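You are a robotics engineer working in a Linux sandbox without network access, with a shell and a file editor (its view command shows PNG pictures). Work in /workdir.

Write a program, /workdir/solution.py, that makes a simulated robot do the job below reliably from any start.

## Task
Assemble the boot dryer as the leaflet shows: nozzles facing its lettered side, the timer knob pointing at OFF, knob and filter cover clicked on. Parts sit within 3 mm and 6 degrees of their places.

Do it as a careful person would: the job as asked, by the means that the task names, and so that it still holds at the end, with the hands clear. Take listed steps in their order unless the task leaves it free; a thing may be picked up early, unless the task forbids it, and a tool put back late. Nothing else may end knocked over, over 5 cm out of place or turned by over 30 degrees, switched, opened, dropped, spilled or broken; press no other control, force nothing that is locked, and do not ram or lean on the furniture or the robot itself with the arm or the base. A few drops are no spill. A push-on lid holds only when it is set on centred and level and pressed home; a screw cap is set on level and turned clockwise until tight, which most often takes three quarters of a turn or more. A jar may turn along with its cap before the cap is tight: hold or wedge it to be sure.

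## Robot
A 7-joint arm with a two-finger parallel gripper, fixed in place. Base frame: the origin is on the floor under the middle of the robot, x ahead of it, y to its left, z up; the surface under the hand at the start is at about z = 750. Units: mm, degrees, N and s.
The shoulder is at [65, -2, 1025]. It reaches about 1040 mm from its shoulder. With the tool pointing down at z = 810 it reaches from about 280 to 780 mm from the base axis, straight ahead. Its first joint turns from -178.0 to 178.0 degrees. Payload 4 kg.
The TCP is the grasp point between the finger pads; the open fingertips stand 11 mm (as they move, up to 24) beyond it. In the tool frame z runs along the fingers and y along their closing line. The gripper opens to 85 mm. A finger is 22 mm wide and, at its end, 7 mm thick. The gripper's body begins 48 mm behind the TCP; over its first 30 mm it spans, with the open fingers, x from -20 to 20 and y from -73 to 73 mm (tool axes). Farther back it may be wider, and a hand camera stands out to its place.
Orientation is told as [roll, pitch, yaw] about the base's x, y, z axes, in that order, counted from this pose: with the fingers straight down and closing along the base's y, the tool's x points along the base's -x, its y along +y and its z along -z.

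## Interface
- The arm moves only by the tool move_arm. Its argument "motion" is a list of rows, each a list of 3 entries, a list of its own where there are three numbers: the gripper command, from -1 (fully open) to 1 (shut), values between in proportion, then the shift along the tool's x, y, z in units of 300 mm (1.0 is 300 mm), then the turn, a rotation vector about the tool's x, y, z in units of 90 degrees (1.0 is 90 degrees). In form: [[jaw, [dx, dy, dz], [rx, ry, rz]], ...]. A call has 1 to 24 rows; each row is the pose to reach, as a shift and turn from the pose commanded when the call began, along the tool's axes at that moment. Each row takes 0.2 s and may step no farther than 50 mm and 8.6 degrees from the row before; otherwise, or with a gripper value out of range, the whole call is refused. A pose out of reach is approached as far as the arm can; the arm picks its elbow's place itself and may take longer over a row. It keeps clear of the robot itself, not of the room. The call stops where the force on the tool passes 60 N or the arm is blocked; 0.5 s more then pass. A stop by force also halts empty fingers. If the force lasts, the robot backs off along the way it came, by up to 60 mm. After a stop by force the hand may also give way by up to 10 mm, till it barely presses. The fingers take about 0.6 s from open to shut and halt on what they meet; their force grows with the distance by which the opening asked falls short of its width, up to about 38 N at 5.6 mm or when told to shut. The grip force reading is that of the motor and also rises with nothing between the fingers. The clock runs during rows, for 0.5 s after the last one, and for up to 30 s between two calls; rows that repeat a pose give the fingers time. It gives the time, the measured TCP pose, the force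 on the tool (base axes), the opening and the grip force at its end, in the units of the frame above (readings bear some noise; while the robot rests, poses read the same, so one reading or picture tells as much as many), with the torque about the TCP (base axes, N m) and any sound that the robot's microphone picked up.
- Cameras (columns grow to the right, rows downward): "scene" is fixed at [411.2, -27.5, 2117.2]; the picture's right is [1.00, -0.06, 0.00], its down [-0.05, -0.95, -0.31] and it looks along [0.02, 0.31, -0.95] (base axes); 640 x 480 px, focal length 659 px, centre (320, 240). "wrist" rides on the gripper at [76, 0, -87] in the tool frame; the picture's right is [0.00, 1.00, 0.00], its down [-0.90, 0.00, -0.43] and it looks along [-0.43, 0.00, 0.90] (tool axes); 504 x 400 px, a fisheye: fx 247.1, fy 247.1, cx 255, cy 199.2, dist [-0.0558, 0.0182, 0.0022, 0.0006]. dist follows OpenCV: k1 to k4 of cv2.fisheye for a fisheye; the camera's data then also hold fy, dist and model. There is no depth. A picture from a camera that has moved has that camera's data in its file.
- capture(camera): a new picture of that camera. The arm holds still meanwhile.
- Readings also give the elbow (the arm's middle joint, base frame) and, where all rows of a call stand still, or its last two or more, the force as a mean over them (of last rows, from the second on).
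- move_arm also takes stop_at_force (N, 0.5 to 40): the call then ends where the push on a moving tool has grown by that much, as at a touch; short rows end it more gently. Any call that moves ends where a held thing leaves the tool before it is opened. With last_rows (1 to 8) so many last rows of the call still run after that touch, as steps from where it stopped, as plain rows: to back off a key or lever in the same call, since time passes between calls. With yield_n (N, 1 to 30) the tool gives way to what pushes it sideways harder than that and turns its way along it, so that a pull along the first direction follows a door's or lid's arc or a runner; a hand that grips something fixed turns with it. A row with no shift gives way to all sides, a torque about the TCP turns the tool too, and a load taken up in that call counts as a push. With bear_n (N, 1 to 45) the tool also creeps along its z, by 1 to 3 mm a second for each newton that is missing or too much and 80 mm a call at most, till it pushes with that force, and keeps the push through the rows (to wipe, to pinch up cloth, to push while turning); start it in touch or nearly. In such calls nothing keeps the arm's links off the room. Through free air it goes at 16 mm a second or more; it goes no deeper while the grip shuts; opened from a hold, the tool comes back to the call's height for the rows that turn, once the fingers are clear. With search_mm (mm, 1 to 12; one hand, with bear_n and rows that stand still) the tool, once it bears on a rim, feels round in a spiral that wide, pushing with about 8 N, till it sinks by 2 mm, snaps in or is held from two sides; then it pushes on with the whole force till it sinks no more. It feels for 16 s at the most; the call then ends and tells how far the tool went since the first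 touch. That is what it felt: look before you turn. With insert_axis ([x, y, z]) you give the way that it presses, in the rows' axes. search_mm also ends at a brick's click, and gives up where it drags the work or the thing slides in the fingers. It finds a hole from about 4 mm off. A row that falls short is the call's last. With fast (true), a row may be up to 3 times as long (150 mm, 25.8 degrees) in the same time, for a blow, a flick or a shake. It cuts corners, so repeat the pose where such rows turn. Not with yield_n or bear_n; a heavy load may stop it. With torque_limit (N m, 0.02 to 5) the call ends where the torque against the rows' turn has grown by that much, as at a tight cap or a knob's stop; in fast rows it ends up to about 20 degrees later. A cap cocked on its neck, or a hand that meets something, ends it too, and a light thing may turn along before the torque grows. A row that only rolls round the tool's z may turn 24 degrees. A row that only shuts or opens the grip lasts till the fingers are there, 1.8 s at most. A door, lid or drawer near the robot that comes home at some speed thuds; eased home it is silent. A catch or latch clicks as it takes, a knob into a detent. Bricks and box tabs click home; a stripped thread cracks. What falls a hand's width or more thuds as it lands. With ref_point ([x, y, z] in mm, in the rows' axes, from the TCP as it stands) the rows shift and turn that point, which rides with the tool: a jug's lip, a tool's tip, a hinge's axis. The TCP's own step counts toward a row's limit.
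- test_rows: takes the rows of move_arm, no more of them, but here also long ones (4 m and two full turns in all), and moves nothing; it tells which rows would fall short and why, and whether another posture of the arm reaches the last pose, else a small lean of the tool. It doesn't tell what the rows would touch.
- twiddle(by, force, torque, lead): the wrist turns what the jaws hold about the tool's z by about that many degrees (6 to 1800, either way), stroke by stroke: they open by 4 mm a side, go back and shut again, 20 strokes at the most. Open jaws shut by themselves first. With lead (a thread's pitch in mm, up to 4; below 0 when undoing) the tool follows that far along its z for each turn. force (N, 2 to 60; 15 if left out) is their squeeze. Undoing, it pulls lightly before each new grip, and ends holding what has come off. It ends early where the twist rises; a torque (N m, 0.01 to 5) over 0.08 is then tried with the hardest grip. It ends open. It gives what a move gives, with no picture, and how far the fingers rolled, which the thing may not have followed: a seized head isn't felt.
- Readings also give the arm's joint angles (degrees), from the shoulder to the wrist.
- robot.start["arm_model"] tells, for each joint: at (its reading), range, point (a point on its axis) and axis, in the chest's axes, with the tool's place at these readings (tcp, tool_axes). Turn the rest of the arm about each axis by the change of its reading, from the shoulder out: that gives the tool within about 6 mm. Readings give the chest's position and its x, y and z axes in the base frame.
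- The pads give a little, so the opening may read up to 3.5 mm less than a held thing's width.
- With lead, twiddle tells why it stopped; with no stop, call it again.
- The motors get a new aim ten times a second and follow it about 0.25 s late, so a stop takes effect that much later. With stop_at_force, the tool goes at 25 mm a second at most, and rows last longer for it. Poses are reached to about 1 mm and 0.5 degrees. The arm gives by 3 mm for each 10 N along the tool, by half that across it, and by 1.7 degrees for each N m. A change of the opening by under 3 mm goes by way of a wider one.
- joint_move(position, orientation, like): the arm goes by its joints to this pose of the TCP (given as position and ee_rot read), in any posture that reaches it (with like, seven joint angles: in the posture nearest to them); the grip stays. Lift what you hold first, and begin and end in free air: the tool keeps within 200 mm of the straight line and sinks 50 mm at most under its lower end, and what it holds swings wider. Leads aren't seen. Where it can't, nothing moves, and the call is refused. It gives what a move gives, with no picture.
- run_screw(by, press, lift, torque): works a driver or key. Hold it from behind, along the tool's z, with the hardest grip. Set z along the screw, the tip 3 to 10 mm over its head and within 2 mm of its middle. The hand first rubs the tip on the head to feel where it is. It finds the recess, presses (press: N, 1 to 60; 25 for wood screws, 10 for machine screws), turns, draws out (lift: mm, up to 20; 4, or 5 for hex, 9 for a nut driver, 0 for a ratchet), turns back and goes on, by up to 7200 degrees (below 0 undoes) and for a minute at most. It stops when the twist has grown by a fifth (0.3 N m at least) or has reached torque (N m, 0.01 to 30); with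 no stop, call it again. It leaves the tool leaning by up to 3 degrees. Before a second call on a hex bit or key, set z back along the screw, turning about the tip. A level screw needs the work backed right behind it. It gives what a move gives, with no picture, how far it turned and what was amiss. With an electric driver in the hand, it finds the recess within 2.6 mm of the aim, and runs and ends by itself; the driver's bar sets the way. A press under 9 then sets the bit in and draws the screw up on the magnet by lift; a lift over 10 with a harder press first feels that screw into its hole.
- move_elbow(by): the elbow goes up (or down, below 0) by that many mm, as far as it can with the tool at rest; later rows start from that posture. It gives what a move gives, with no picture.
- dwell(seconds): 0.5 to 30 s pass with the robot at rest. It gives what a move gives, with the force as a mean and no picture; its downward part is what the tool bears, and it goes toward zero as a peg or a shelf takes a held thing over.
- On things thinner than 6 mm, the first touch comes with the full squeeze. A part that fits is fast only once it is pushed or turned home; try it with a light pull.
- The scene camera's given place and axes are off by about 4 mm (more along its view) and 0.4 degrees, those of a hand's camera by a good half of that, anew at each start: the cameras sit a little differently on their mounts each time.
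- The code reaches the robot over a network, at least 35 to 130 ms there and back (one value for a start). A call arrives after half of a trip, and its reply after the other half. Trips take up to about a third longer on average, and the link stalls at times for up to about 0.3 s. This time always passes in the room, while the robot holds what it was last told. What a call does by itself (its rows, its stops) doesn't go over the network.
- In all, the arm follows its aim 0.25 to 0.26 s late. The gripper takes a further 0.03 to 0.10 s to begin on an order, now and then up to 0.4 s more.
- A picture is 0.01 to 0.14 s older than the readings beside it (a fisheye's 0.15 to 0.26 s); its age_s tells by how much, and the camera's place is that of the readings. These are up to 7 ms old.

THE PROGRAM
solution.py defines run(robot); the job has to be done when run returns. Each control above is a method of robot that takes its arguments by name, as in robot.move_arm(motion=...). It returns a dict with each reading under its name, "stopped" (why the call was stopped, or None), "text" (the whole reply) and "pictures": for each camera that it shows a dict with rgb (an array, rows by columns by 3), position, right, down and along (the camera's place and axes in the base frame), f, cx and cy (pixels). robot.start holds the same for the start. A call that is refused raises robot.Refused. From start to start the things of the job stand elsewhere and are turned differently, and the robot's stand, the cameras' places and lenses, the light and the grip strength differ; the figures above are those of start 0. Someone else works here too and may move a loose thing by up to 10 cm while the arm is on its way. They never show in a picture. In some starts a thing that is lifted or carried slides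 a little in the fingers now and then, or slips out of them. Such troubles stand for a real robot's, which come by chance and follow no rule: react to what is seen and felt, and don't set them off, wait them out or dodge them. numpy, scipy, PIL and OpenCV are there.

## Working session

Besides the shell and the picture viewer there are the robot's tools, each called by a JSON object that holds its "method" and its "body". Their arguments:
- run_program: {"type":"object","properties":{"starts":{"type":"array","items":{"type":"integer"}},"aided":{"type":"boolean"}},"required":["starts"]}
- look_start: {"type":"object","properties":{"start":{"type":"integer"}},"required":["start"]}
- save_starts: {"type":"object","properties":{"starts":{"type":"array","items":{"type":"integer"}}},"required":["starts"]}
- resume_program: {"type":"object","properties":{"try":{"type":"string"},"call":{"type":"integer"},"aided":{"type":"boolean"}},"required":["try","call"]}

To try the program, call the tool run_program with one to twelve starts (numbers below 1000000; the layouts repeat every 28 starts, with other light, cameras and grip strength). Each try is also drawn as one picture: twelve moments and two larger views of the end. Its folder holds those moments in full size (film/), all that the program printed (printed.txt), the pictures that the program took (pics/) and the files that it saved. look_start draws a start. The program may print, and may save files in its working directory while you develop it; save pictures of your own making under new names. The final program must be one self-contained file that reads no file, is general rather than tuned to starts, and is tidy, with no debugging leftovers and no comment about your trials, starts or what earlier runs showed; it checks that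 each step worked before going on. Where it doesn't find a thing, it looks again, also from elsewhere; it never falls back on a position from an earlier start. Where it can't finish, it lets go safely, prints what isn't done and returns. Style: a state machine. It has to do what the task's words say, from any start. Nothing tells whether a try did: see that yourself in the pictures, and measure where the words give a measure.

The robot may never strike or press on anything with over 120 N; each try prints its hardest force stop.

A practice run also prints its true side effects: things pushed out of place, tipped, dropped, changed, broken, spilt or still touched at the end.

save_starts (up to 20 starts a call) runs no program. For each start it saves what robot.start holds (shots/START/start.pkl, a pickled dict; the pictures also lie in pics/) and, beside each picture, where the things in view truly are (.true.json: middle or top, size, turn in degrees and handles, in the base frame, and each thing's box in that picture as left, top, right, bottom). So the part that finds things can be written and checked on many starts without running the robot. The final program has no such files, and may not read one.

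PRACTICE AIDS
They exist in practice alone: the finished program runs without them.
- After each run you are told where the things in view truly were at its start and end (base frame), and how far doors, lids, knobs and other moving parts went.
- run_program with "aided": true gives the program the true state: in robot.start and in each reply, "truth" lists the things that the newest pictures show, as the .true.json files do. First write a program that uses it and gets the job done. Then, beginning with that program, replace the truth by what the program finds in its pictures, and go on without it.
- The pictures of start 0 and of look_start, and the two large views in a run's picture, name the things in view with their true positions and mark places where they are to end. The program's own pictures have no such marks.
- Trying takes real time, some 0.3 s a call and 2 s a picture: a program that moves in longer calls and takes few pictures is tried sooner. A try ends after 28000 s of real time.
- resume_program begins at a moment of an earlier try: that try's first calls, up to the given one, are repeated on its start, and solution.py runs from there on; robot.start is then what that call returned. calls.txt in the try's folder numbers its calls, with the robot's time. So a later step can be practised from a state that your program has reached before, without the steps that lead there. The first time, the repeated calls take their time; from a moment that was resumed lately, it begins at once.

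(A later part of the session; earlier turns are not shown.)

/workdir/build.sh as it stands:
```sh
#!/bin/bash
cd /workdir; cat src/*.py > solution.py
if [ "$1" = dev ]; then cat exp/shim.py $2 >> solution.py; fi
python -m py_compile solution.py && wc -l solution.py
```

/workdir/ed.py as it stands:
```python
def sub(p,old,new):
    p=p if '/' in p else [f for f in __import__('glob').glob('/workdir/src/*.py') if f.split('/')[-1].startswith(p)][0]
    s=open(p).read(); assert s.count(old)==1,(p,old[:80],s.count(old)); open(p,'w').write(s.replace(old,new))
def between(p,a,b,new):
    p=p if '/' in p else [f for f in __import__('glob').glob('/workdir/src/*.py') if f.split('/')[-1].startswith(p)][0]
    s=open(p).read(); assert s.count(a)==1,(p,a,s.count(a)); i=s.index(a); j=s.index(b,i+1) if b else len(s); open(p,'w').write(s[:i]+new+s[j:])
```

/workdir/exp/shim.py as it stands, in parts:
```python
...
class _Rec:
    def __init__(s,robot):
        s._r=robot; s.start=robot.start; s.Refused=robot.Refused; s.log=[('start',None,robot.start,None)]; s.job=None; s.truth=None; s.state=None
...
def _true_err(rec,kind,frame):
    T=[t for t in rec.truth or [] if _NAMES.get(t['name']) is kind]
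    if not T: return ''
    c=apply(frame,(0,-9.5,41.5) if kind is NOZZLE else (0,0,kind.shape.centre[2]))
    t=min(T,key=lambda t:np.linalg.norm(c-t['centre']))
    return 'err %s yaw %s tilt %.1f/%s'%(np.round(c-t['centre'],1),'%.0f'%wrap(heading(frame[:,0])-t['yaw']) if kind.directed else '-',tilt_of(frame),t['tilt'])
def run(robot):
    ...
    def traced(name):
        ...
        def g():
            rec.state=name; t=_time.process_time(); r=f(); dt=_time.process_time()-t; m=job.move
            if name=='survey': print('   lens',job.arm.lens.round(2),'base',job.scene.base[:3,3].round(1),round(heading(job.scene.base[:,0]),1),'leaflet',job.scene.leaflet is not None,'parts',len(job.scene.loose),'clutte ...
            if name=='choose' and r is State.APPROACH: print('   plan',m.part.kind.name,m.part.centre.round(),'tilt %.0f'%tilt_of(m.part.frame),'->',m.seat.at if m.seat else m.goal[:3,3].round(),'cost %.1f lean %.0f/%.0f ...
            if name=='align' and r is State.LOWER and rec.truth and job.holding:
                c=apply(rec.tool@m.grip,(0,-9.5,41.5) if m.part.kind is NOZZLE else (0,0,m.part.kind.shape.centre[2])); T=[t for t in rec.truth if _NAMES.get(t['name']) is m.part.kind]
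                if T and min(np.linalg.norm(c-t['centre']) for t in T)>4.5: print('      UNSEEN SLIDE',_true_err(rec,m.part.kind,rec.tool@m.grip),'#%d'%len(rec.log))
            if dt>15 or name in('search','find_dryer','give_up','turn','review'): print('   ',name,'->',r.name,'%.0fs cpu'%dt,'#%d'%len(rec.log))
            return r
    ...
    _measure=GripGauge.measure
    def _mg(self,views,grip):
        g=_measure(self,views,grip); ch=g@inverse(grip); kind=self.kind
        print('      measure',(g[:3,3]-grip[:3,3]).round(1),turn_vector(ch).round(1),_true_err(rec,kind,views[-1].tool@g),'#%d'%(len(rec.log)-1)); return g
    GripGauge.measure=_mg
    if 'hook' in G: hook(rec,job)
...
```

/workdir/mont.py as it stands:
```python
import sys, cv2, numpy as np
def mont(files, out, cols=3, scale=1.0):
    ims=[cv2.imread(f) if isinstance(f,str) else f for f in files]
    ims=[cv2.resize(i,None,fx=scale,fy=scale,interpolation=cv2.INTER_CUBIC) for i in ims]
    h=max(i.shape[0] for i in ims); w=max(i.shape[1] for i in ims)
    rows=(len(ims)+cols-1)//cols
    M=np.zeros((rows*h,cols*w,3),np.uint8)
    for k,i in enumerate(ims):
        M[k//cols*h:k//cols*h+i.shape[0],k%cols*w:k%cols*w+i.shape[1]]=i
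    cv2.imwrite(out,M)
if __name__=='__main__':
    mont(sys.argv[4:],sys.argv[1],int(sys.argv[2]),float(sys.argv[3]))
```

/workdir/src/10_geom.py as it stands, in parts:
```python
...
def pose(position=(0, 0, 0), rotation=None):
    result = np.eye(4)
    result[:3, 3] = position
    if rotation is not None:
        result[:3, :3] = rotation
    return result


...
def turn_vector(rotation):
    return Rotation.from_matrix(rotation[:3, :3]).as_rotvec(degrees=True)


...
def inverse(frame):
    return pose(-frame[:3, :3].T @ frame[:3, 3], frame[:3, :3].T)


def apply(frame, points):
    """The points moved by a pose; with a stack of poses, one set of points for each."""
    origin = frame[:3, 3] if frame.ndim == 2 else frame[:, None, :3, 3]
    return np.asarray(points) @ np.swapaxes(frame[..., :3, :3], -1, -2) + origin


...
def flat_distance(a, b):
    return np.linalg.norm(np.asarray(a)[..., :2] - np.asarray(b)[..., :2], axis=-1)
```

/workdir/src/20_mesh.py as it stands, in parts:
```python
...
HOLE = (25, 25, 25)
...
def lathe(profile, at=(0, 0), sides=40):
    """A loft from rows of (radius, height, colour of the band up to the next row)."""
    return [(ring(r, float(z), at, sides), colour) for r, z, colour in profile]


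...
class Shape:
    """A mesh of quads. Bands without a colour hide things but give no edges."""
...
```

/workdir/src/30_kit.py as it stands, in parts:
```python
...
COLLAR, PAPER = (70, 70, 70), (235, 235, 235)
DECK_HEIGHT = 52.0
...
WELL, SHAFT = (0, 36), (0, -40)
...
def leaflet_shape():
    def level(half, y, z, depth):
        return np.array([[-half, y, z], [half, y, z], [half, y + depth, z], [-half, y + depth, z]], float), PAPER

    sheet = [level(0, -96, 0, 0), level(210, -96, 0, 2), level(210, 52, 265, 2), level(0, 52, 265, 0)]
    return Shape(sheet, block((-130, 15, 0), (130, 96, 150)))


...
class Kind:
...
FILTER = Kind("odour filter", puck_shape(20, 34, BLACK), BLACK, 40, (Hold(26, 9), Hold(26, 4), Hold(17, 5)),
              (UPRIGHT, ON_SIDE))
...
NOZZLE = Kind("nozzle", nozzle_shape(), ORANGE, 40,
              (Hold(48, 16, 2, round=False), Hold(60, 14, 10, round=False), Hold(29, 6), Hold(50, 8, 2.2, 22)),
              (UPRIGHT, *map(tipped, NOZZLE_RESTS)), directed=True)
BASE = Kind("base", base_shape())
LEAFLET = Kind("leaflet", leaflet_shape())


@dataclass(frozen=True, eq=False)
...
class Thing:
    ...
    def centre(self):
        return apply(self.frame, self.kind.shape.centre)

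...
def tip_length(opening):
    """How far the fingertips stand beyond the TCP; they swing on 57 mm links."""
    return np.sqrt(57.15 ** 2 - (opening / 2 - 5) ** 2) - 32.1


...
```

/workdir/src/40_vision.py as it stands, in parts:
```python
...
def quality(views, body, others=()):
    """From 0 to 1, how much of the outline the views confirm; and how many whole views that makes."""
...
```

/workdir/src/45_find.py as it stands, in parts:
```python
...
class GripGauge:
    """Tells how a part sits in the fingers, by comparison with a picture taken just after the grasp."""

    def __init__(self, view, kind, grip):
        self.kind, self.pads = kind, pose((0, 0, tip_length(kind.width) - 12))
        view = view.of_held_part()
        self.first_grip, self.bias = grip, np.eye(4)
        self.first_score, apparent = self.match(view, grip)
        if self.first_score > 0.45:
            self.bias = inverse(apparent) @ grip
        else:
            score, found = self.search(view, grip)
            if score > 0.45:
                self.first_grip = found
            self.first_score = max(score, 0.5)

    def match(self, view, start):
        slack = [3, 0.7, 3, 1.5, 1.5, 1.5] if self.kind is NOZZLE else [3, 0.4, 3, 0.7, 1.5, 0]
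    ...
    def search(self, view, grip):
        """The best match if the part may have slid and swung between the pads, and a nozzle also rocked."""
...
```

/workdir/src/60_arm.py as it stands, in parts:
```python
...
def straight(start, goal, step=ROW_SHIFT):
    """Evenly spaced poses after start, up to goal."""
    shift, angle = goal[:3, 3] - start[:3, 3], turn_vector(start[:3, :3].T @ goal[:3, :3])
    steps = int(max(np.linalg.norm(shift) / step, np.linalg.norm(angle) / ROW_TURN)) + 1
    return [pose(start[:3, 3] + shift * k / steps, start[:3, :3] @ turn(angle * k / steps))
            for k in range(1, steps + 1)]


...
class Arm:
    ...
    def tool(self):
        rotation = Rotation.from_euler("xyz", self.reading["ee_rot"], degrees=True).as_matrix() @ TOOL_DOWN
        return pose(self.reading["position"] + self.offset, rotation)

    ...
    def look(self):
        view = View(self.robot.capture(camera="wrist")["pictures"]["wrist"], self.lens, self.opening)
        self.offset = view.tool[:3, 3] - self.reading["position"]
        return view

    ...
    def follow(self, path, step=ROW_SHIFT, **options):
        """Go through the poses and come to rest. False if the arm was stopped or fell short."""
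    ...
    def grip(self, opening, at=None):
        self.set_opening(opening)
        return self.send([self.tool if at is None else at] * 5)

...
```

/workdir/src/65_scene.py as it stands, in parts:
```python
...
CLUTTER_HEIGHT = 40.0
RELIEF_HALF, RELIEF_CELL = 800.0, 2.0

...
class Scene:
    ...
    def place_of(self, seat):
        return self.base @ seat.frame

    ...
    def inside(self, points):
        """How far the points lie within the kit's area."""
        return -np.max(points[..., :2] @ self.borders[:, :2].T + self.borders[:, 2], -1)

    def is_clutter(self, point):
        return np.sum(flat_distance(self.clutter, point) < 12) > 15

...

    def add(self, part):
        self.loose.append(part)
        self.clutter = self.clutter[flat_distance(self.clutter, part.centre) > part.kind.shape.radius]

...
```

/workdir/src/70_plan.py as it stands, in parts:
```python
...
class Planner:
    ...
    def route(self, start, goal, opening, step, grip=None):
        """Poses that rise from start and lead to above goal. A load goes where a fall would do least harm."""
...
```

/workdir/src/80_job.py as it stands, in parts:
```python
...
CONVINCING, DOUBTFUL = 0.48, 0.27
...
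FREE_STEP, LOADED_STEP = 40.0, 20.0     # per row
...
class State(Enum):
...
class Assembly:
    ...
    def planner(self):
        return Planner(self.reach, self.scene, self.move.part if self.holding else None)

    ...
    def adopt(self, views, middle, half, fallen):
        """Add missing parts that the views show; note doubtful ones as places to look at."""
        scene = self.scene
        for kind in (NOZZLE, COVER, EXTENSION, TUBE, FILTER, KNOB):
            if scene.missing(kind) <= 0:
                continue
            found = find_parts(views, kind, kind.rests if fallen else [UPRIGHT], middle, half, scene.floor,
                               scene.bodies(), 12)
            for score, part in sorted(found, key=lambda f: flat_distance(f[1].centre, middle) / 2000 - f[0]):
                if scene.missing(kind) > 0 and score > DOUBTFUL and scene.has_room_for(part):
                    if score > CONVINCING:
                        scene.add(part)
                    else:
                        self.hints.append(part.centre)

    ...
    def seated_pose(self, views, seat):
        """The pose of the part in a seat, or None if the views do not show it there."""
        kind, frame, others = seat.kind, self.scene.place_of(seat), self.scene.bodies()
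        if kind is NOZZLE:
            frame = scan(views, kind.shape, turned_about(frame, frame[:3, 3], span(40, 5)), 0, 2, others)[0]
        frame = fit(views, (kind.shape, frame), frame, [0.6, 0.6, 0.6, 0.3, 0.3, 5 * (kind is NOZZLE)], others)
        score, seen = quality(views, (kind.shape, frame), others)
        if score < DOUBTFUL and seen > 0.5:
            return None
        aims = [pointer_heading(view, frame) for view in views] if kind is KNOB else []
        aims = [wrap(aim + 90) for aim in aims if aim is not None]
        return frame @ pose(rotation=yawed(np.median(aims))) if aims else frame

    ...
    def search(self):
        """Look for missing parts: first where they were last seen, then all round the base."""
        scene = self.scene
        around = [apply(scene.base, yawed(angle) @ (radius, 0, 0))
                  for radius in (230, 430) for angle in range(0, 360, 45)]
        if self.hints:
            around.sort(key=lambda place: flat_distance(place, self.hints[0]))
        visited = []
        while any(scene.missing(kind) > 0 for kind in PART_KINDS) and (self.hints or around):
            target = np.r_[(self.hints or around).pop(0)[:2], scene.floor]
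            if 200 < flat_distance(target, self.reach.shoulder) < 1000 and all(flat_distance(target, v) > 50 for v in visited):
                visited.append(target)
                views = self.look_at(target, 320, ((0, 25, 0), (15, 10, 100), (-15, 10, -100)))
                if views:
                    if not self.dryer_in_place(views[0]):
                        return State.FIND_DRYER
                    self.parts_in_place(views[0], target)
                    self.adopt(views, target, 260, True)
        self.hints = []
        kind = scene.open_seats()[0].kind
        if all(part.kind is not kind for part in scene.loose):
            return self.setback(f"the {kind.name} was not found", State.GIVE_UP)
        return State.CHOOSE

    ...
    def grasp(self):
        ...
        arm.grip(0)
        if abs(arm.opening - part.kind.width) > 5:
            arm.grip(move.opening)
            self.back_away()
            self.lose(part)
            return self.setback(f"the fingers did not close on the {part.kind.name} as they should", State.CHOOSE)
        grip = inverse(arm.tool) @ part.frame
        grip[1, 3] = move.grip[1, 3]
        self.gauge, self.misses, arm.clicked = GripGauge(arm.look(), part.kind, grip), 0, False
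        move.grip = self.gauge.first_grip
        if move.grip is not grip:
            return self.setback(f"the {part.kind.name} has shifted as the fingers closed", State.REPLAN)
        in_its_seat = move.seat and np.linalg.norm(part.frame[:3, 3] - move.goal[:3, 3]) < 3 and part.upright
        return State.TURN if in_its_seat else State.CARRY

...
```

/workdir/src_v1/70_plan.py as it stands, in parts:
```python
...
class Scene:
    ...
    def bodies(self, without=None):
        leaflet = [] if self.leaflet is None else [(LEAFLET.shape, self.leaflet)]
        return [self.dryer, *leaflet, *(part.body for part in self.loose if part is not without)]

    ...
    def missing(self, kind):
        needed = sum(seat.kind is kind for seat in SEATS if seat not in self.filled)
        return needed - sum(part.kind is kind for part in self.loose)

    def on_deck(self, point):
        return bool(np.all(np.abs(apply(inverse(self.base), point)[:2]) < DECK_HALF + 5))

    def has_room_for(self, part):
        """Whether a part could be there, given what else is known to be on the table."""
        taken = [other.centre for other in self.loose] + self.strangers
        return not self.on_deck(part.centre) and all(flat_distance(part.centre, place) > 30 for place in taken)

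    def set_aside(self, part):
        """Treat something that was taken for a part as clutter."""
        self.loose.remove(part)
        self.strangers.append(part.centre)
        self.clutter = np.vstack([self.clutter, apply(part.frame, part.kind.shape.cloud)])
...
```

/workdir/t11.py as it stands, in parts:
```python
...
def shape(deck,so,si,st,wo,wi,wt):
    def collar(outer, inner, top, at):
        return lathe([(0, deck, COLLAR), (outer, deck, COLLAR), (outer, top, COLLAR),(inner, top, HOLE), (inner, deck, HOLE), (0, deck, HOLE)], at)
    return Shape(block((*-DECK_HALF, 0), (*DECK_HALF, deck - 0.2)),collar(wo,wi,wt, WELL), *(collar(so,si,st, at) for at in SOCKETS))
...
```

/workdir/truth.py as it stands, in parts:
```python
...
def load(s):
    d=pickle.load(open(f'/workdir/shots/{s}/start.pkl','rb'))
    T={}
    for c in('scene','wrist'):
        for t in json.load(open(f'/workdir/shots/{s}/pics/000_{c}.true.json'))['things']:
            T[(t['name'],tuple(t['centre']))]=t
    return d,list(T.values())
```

```bash
cd /workdir; cat ed.py; cat show.py; cat show2.py; cat det.sh; cat t20.py; cat t19.py; ls runs; ls exp
```

```text
def sub(p,old,new):
    p=p if '/' in p else [f for f in __import__('glob').glob('/workdir/src/*.py') if f.split('/')[-1].startswith(p)][0]
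    s=open(p).read(); assert s.count(old)==1,(p,old[:80],s.count(old)); open(p,'w').write(s.replace(old,new))
def between(p,a,b,new):
    p=p if '/' in p else [f for f in __import__('glob').glob('/workdir/src/*.py') if f.split('/')[-1].startswith(p)][0]
    s=open(p).read(); assert s.count(a)==1,(p,a,s.count(a)); i=s.index(a); j=s.index(b,i+1) if b else len(s); open(p,'w').write(s[:i]+new+s[j:])
from lib import *
def load_log(run): return pickle.load(open(glob.glob(f'/workdir/runs/{run}*/log.pkl')[0],'rb'))
def view_of(L,i):
    c=L[i][3]; return View(L[i][2]['pictures']['wrist'],c['lens'].copy(),c['width'])
def scene_at(L,i):
    c=L[i][3]; sc=Scene(c['base'],c['leaflet'],[Thing(PART_KINDS[k],f) for k,f in c['loose']],[SEATS[k] for k in c['filled']]); return sc
if __name__=='__main__':
    L=load_log(sys.argv[1]); ims=[]; raw='raw' in sys.argv; crop='crop' in sys.argv
    for i in [int(a) for a in sys.argv[2:] if a.isdigit()]:
        while L[i][0]!='capture': i-=1
        v=view_of(L,i); c=L[i][3]; sc=scene_at(L,i); B=[]
        if c['base'] is not None and not raw:
            m=c['move']; B=[b for b in sc.bodies() if not(c['holding'] and np.array_equal(b[1],m['frame']))]
            if c['holding']: B.append((PART_KINDS[m['kind']].shape,v.tool@m['grip']))
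        im=draw(v,B,B); im=im[150:760,260:760] if crop else cv2.resize(im,None,fx=.6,fy=.6,interpolation=cv2.INTER_AREA)
        cv2.putText(im,f"{i} {c['state']}",(5,20),0,.7,(0,255,255),2); ims.append(im)
    mont(ims,'/workdir/v/a.png',min(len(ims),4 if crop else 3),.9 if crop else 1)
# python show2.py run:idx[:raw] ... -> crops of several runs
from show import *
ims=[]
for a in sys.argv[1:]:
    if ':' not in a: continue
    run,i,*o=a.split(':'); L=load_log(run); i=int(i)
    while L[i][0]!='capture': i-=1
    v=view_of(L,i); c=L[i][3]; sc=scene_at(L,i); m=c['move']; B=[]
    if 'raw' not in o:
        B=[b for b in sc.bodies() if not(c['holding'] and np.array_equal(b[1],m['frame']))]
        if c['holding']: B.append((PART_KINDS[m['kind']].shape,v.tool@m['grip']))
    im=draw(v,B,B); im=cv2.resize(im,None,fx=.7,fy=.7,interpolation=cv2.INTER_AREA) if 'full' in sys.argv else im[170:720,290:730]
    cv2.putText(im,f"{run[4:]} {i} {c['state']}",(5,20),0,.6,(0,255,255),2); ims.append(im)
mont(ims,'/workdir/v/a.png',min(len(ims),2 if 'full' in sys.argv else 4),.85 if 'full' not in sys.argv else 1)
#!/bin/bash
for d in $(ls -d runs/$1*); do echo "== $d"; grep -v -E "^   plan .* tilt 0 -> \(|touch.* \[.* -?[0-3]\.[0-9 ]?\]$|survey ->|review ->|is assembled|^   lens .*True parts 13|(lower|press)  s[0-9]+ .*(snap|touch)|b8 .*sank" $d/details.txt | cut -c1-150 | uniq | head -${2:-25}; done
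from show import *
RIM=Shape(lathe([(25,73,COLLAR),(21,73,HOLE),(21,52,HOLE)],WELL))
for run in sorted(os.path.basename(p) for p in glob.glob('runs/01[78]*')):
    L=load_log(run); I=[i for i,e in enumerate(L) if e[0]=='capture']; i=next(i for i in I if L[i][3]['state']=='inspect' and L[i][3]['move']['seat']==0); j=[j for j in I if L[j][3]['state']=='survey'][-3:]
    b=L[i][3]['base']; q=lambda n:quality([View(L[n][2]['pictures']['wrist'],L[i][3]['lens'],L[n][3]['width'])],(RIM,b))[0]
    print('%.2f'%q(i),'|',*['%.2f'%q(n) for n in j],end='   ')
# GripGauge on logged pictures: false alarms / missed slides; 'slid' falsifies the prior
from show import *
np.set_printoptions(suppress=True,linewidth=200,precision=1)
rng=np.random.default_rng(0); st={}
for name in sys.argv[1].split(','):
  for n,d in enumerate(pickle.load(open(name,'rb'))):
    if not d['later'] or str(d['kind']) not in sys.argv[2]: continue
    k=PART_KINDS[d['kind']]; v0=View(d['pic'],d['lens'],d['width']); g=d['grip']; G=GripGauge(v0,k,g)
    if G.first_grip is not g: print('first',name,n,k.name,G.first_grip[:3,3]-g[:3,3],turn_vector(G.first_grip@inverse(g)),G.first_score); g=G.first_grip
    S=[s for s in d['later'][:2] if np.array_equal(s['grip'],g) and s['i']-d['later'][0]['i']<5] or d['later'][:1]; V=[View(s['pic'],s['lens'],s['width']) for s in S]
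    cen=(0,-9.5,41.5) if k is NOZZLE else k.shape.centre
    off=v0.tool@g; db=d['truth']['centre']-apply(off,cen); tr=apply(inverse(V[0].tool),S[0]['truth']['centre']-db)-apply(g,cen); tt=S[0]['truth']['tilt']-tilt_of(V[0].tool@g)
    prior=g
    if 'slid' in sys.argv:
        if n%3 or np.linalg.norm(tr)>2.5: continue
        prior=nudged(g,np.array([rng.uniform(-7,7),0,rng.uniform(-15,5),0,rng.uniform(-15,15)*(rng.random()<.5),0])*(1 if d['kind']>2 else .5),G.pads)
    ok=G.confirms(V[0],prior); e=None if ok else G.measure(V[-1],prior); e=prior if e is None else e; c=st.setdefault(k.name,[0,0,0]); c[0]+=1; c[1]+=not ok; c[2]+=e is not prior
    est=apply(e,cen)-apply(g,cen); ang=turn_vector(e@inverse(g))
    if ('slid' in sys.argv and (np.linalg.norm(e[:3,3]-g[:3,3])>3.5 or abs(ang[1])>5)) or 'slid' not in sys.argv and (e is not g or np.linalg.norm(tr)>3 or abs(tt)>2.5): print(name,n,d['run'][4:],d['i'],k.name,'first %.2f'%G.first_score,ok,len(V),'true',tr,'%.0f'%tt,'est',est,ang,flush=True)
print(st)
003_start1
004_start0
005_start0
006_start0
007_start0
008_start1
009_start0
010_start21
010_start5
011_start12
011_start17
011_start2
011_start24
011_start27
011_start43
011_start48
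011_start9
012_start0
013_start2
014_start2
015_start2
016_start1
016_start3
016_start4
016_start5
016_start6
016_start7
017_start0
017_start10
017_start11
017_start12
017_start13
017_start14
017_start15
017_start16
017_start17
017_start18
017_start8
017_start9
018_start0
018_start10
018_start19
018_start20
018_start21
018_start22
018_start23
018_start24
018_start25
018_start26
018_start27
018_start8
collect.py
shim.py
```

View /workdir/start0/pics/000_scene.png

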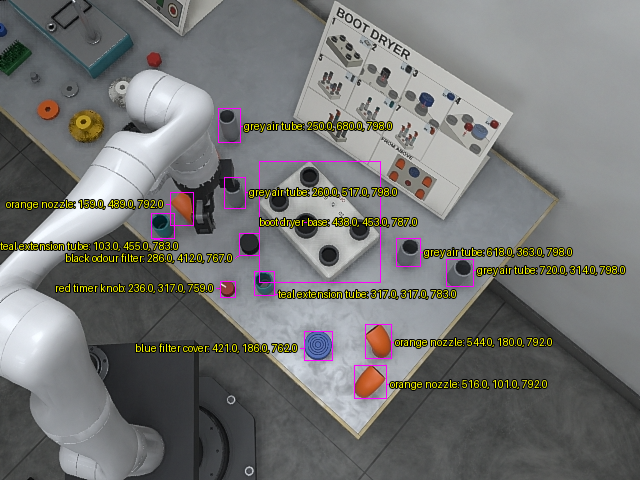

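```bash
cd /workdir; cat > p1.py <<'EOF'
from ed import *
sub('30','''LEAFLET = Kind("leaflet", leaflet_shape())
''','''LEAFLET = Kind("leaflet", leaflet_shape())
WELL_RIM = Shape(lathe([(25, 73, COLLAR), (21, 73, HOLE), (21, DECK_HEIGHT, HOLE)], WELL))
''')
sub('80','''        kind, frame, others = seat.kind, self.scene.place_of(seat), self.scene.bodies()
        if kind is NOZZLE:
''','''        kind, frame, others = seat.kind, self.scene.place_of(seat), self.scene.bodies()
        if kind is FILTER:      # black in a dark well it has no outline, but it hides the well's rim
            return frame if quality(views, (WELL_RIM, self.scene.base))[0] < 0.55 else None
        if kind is NOZZLE:
''')
between('65','    def has_room_for(self, part):','    def add(self','''    def has_room_for(self, part):
        """Whether a part could be there, given the table and the other things."""
        seated = [Thing(seat.kind, self.place_of(seat)) for seat in self.filled]
        buried = self.on_deck(part.centre) and part.centre[2] < self.floor + DECK_HEIGHT
        astray = self.borders is not None and self.inside(part.centre) < -FARTHEST_ASTRAY
        return not buried and not astray and all(
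            np.linalg.norm(part.centre - other.centre) > 28 for other in self.loose + seated)

''')
sub('65','''RELIEF_HALF, RELIEF_CELL''','''FARTHEST_ASTRAY = 250.0     # beyond the kit's area
RELIEF_HALF, RELIEF_CELL''')
sub('80','''                if scene.missing(kind) > 0 and score > DOUBTFUL and scene.has_room_for(part):
''','''                score -= 0.12 * scene.is_clutter(part.centre)
                if scene.missing(kind) > 0 and score > DOUBTFUL and scene.has_room_for(part):
''')
sub('80','''            if 200 < flat_distance(target, self.reach.shoulder) < 1000 and all(flat_distance(target, v) > 50 for v in visited):
''','''            worthwhile = scene.inside(target) > -FARTHEST_ASTRAY / 2 and 200 < flat_distance(target, self.reach.shoulder) < 1000
            if worthwhile and all(flat_distance(target, place) > 50 for place in visited):
''')
sub('45','''    def __init__(self, view, kind, grip):
        self.kind, self.pads = kind, pose((0, 0, tip_length(kind.width) - 12))
''','''    def __init__(self, view, part, grip):
        self.kind, self.pads = part.kind, pose((0, 0, tip_length(part.kind.width) - 12))
''')
sub('45','''        else:
            score, found = self.search(view, grip)
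            if score > 0.45:
                self.first_grip = found
            self.first_score = max(score, 0.5)
''','''        elif part.kind is NOZZLE or not part.upright:
            score, found = self.search(view, grip)
            if score > 0.45:
                self.first_grip, self.first_score = found, score
        self.first_score = max(self.first_score, 0.45)
''')
sub('80','GripGauge(arm.look(), part.kind, grip)','GripGauge(arm.look(), part, grip)')
sub('./exp/shim.py','''    def _mg(self,views,grip):
        g=_measure(self,views,grip); ch=g@inverse(grip); kind=self.kind
        print('      measure',(g[:3,3]-grip[:3,3]).round(1),turn_vector(ch).round(1),_true_err(rec,kind,views[-1].tool@g),'#%d'%(len(rec.log)-1)); return g
''','''    def _mg(self,view,grip):
        r=_measure(self,view,grip); g=grip if r is None else r; ch=g@inverse(grip); kind=self.kind
        print('      measure',(g[:3,3]-grip[:3,3]).round(1),turn_vector(ch).round(1),_true_err(rec,kind,view.tool@g),'#%d'%(len(rec.log)-1)); return r
''')
sub('./exp/shim.py',"""            if name=='choose' and r is State.APPROACH: print('   plan',m.part.kind.name,m.part.centre.round(),""","""            if name=='search':
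                for p in job.scene.loose:
                    if p not in known: print('      found',p.kind.name,p.centre.round(),_true_err(rec,p.kind,p.frame))
            if name=='choose' and r is State.APPROACH: print('   plan',m.part.kind.name,m.part.centre.round(),""")
sub('./exp/shim.py',"rec.state=name; t=","rec.state=name; known=list(job.scene.loose); t=")
EOF
python p1.py
cat > exp/drop.py <<'EOF'


# ---- practice: let go of a carried part now and then ----
P_DROP=0.3
def hook(rec,job):
    rng=np.random.default_rng(int(abs(rec.start['position'][0]*1000+rec.start['wrist_force'][0]*10)))
    travel=job.travel; n=[0]
    def maybe(goal):
        arm=job.arm
        if rec.state!='carry' or not job.move.seat or job.setbacks>1 or rng.random()>P_DROP: return travel(goal)
        w=job.move.part.kind.width
        path=job.planner().route(arm.tool,goal,w,LOADED_STEP,job.move.grip)+[goal]; rows=[]
        for p in path: rows+=straight(rows[-1] if rows else arm.tool,p,LOADED_STEP+5)
        k=int(rng.integers(2,len(rows)+1)); rows=(rows+rows[-1:]*3)[:k+3]
        if len(rows)>20: arm.follow(rows[:-12],LOADED_STEP+6); rows=rows[-12:]
        back=inverse(arm.tool); jaws=[arm.jaw]*(len(rows)-3)+[1-2*(w+5)/85]*3
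        arm.reading=rec.move_arm(motion=[[float(j),((back@p)[:3,3]/300).tolist(),(turn_vector(back@p)/90).tolist()] for j,p in zip(jaws,rows)])
        c=apply(arm.tool@job.move.grip,job.move.part.kind.shape.centre)
        print('   FORCED DROP',job.move.part.kind.name,'over',apply(inverse(job.scene.base),c).round(),'#%d'%len(rec.log))
        arm.grip(w+8); arm.grip(0)
        return False
    job.travel=maybe
EOF
./build.sh dev exp/drop.py; cat lib.py; python - <<'EOF'
import pickle
L=pickle.load(open('/workdir/runs/018_start24/log.pkl','rb'))
for e in L:
    if e[0]=='capture' and e[3]['state']=='search':
        for t in e[2]['truth']:
            if t.get('tilt',0)>5: print(t)
        break
EOF
```

```text
2202 solution.py
import glob,pickle,time,sys,os
for f in sorted(glob.glob('/workdir/src/[1-7]*.py')): exec(compile(open(f).read(),f,'exec'))
from mont import mont
NAMES={'grey air tube':TUBE,'orange nozzle':NOZZLE,'teal extension tube':EXTENSION,'black odour filter':FILTER,'blue filter cover':COVER,'red timer knob':KNOB,'boot dryer base':BASE,'leaflet':LEAFLET}
def draw(v,bodies,others=(),z=2):
    im=cv2.resize(np.clip(v.rgb[:,:,::-1],0,255).astype(np.uint8),None,fx=z,fy=z,interpolation=cv2.INTER_CUBIC)
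    for body in bodies:
      for o in outlines([v],body,[b for b in others if b[1] is not body[1]]):
        e=o.edges(1.5)
        for q,k in zip(o.pixels,e): cv2.circle(im,tuple(np.round((q+.5)*z-.5).astype(int)),1,(0,255,0) if abs(k)<1 else (255,0,255),-1)
    return im
{'name': 'orange nozzle', 'centre': [283.0, 616.0, 768.0], 'size': [42.0, 57.0, 83.0], 'yaw': 166.0, 'tilt': 71, 'foot_top_z': [727.0, 809.0]}
```

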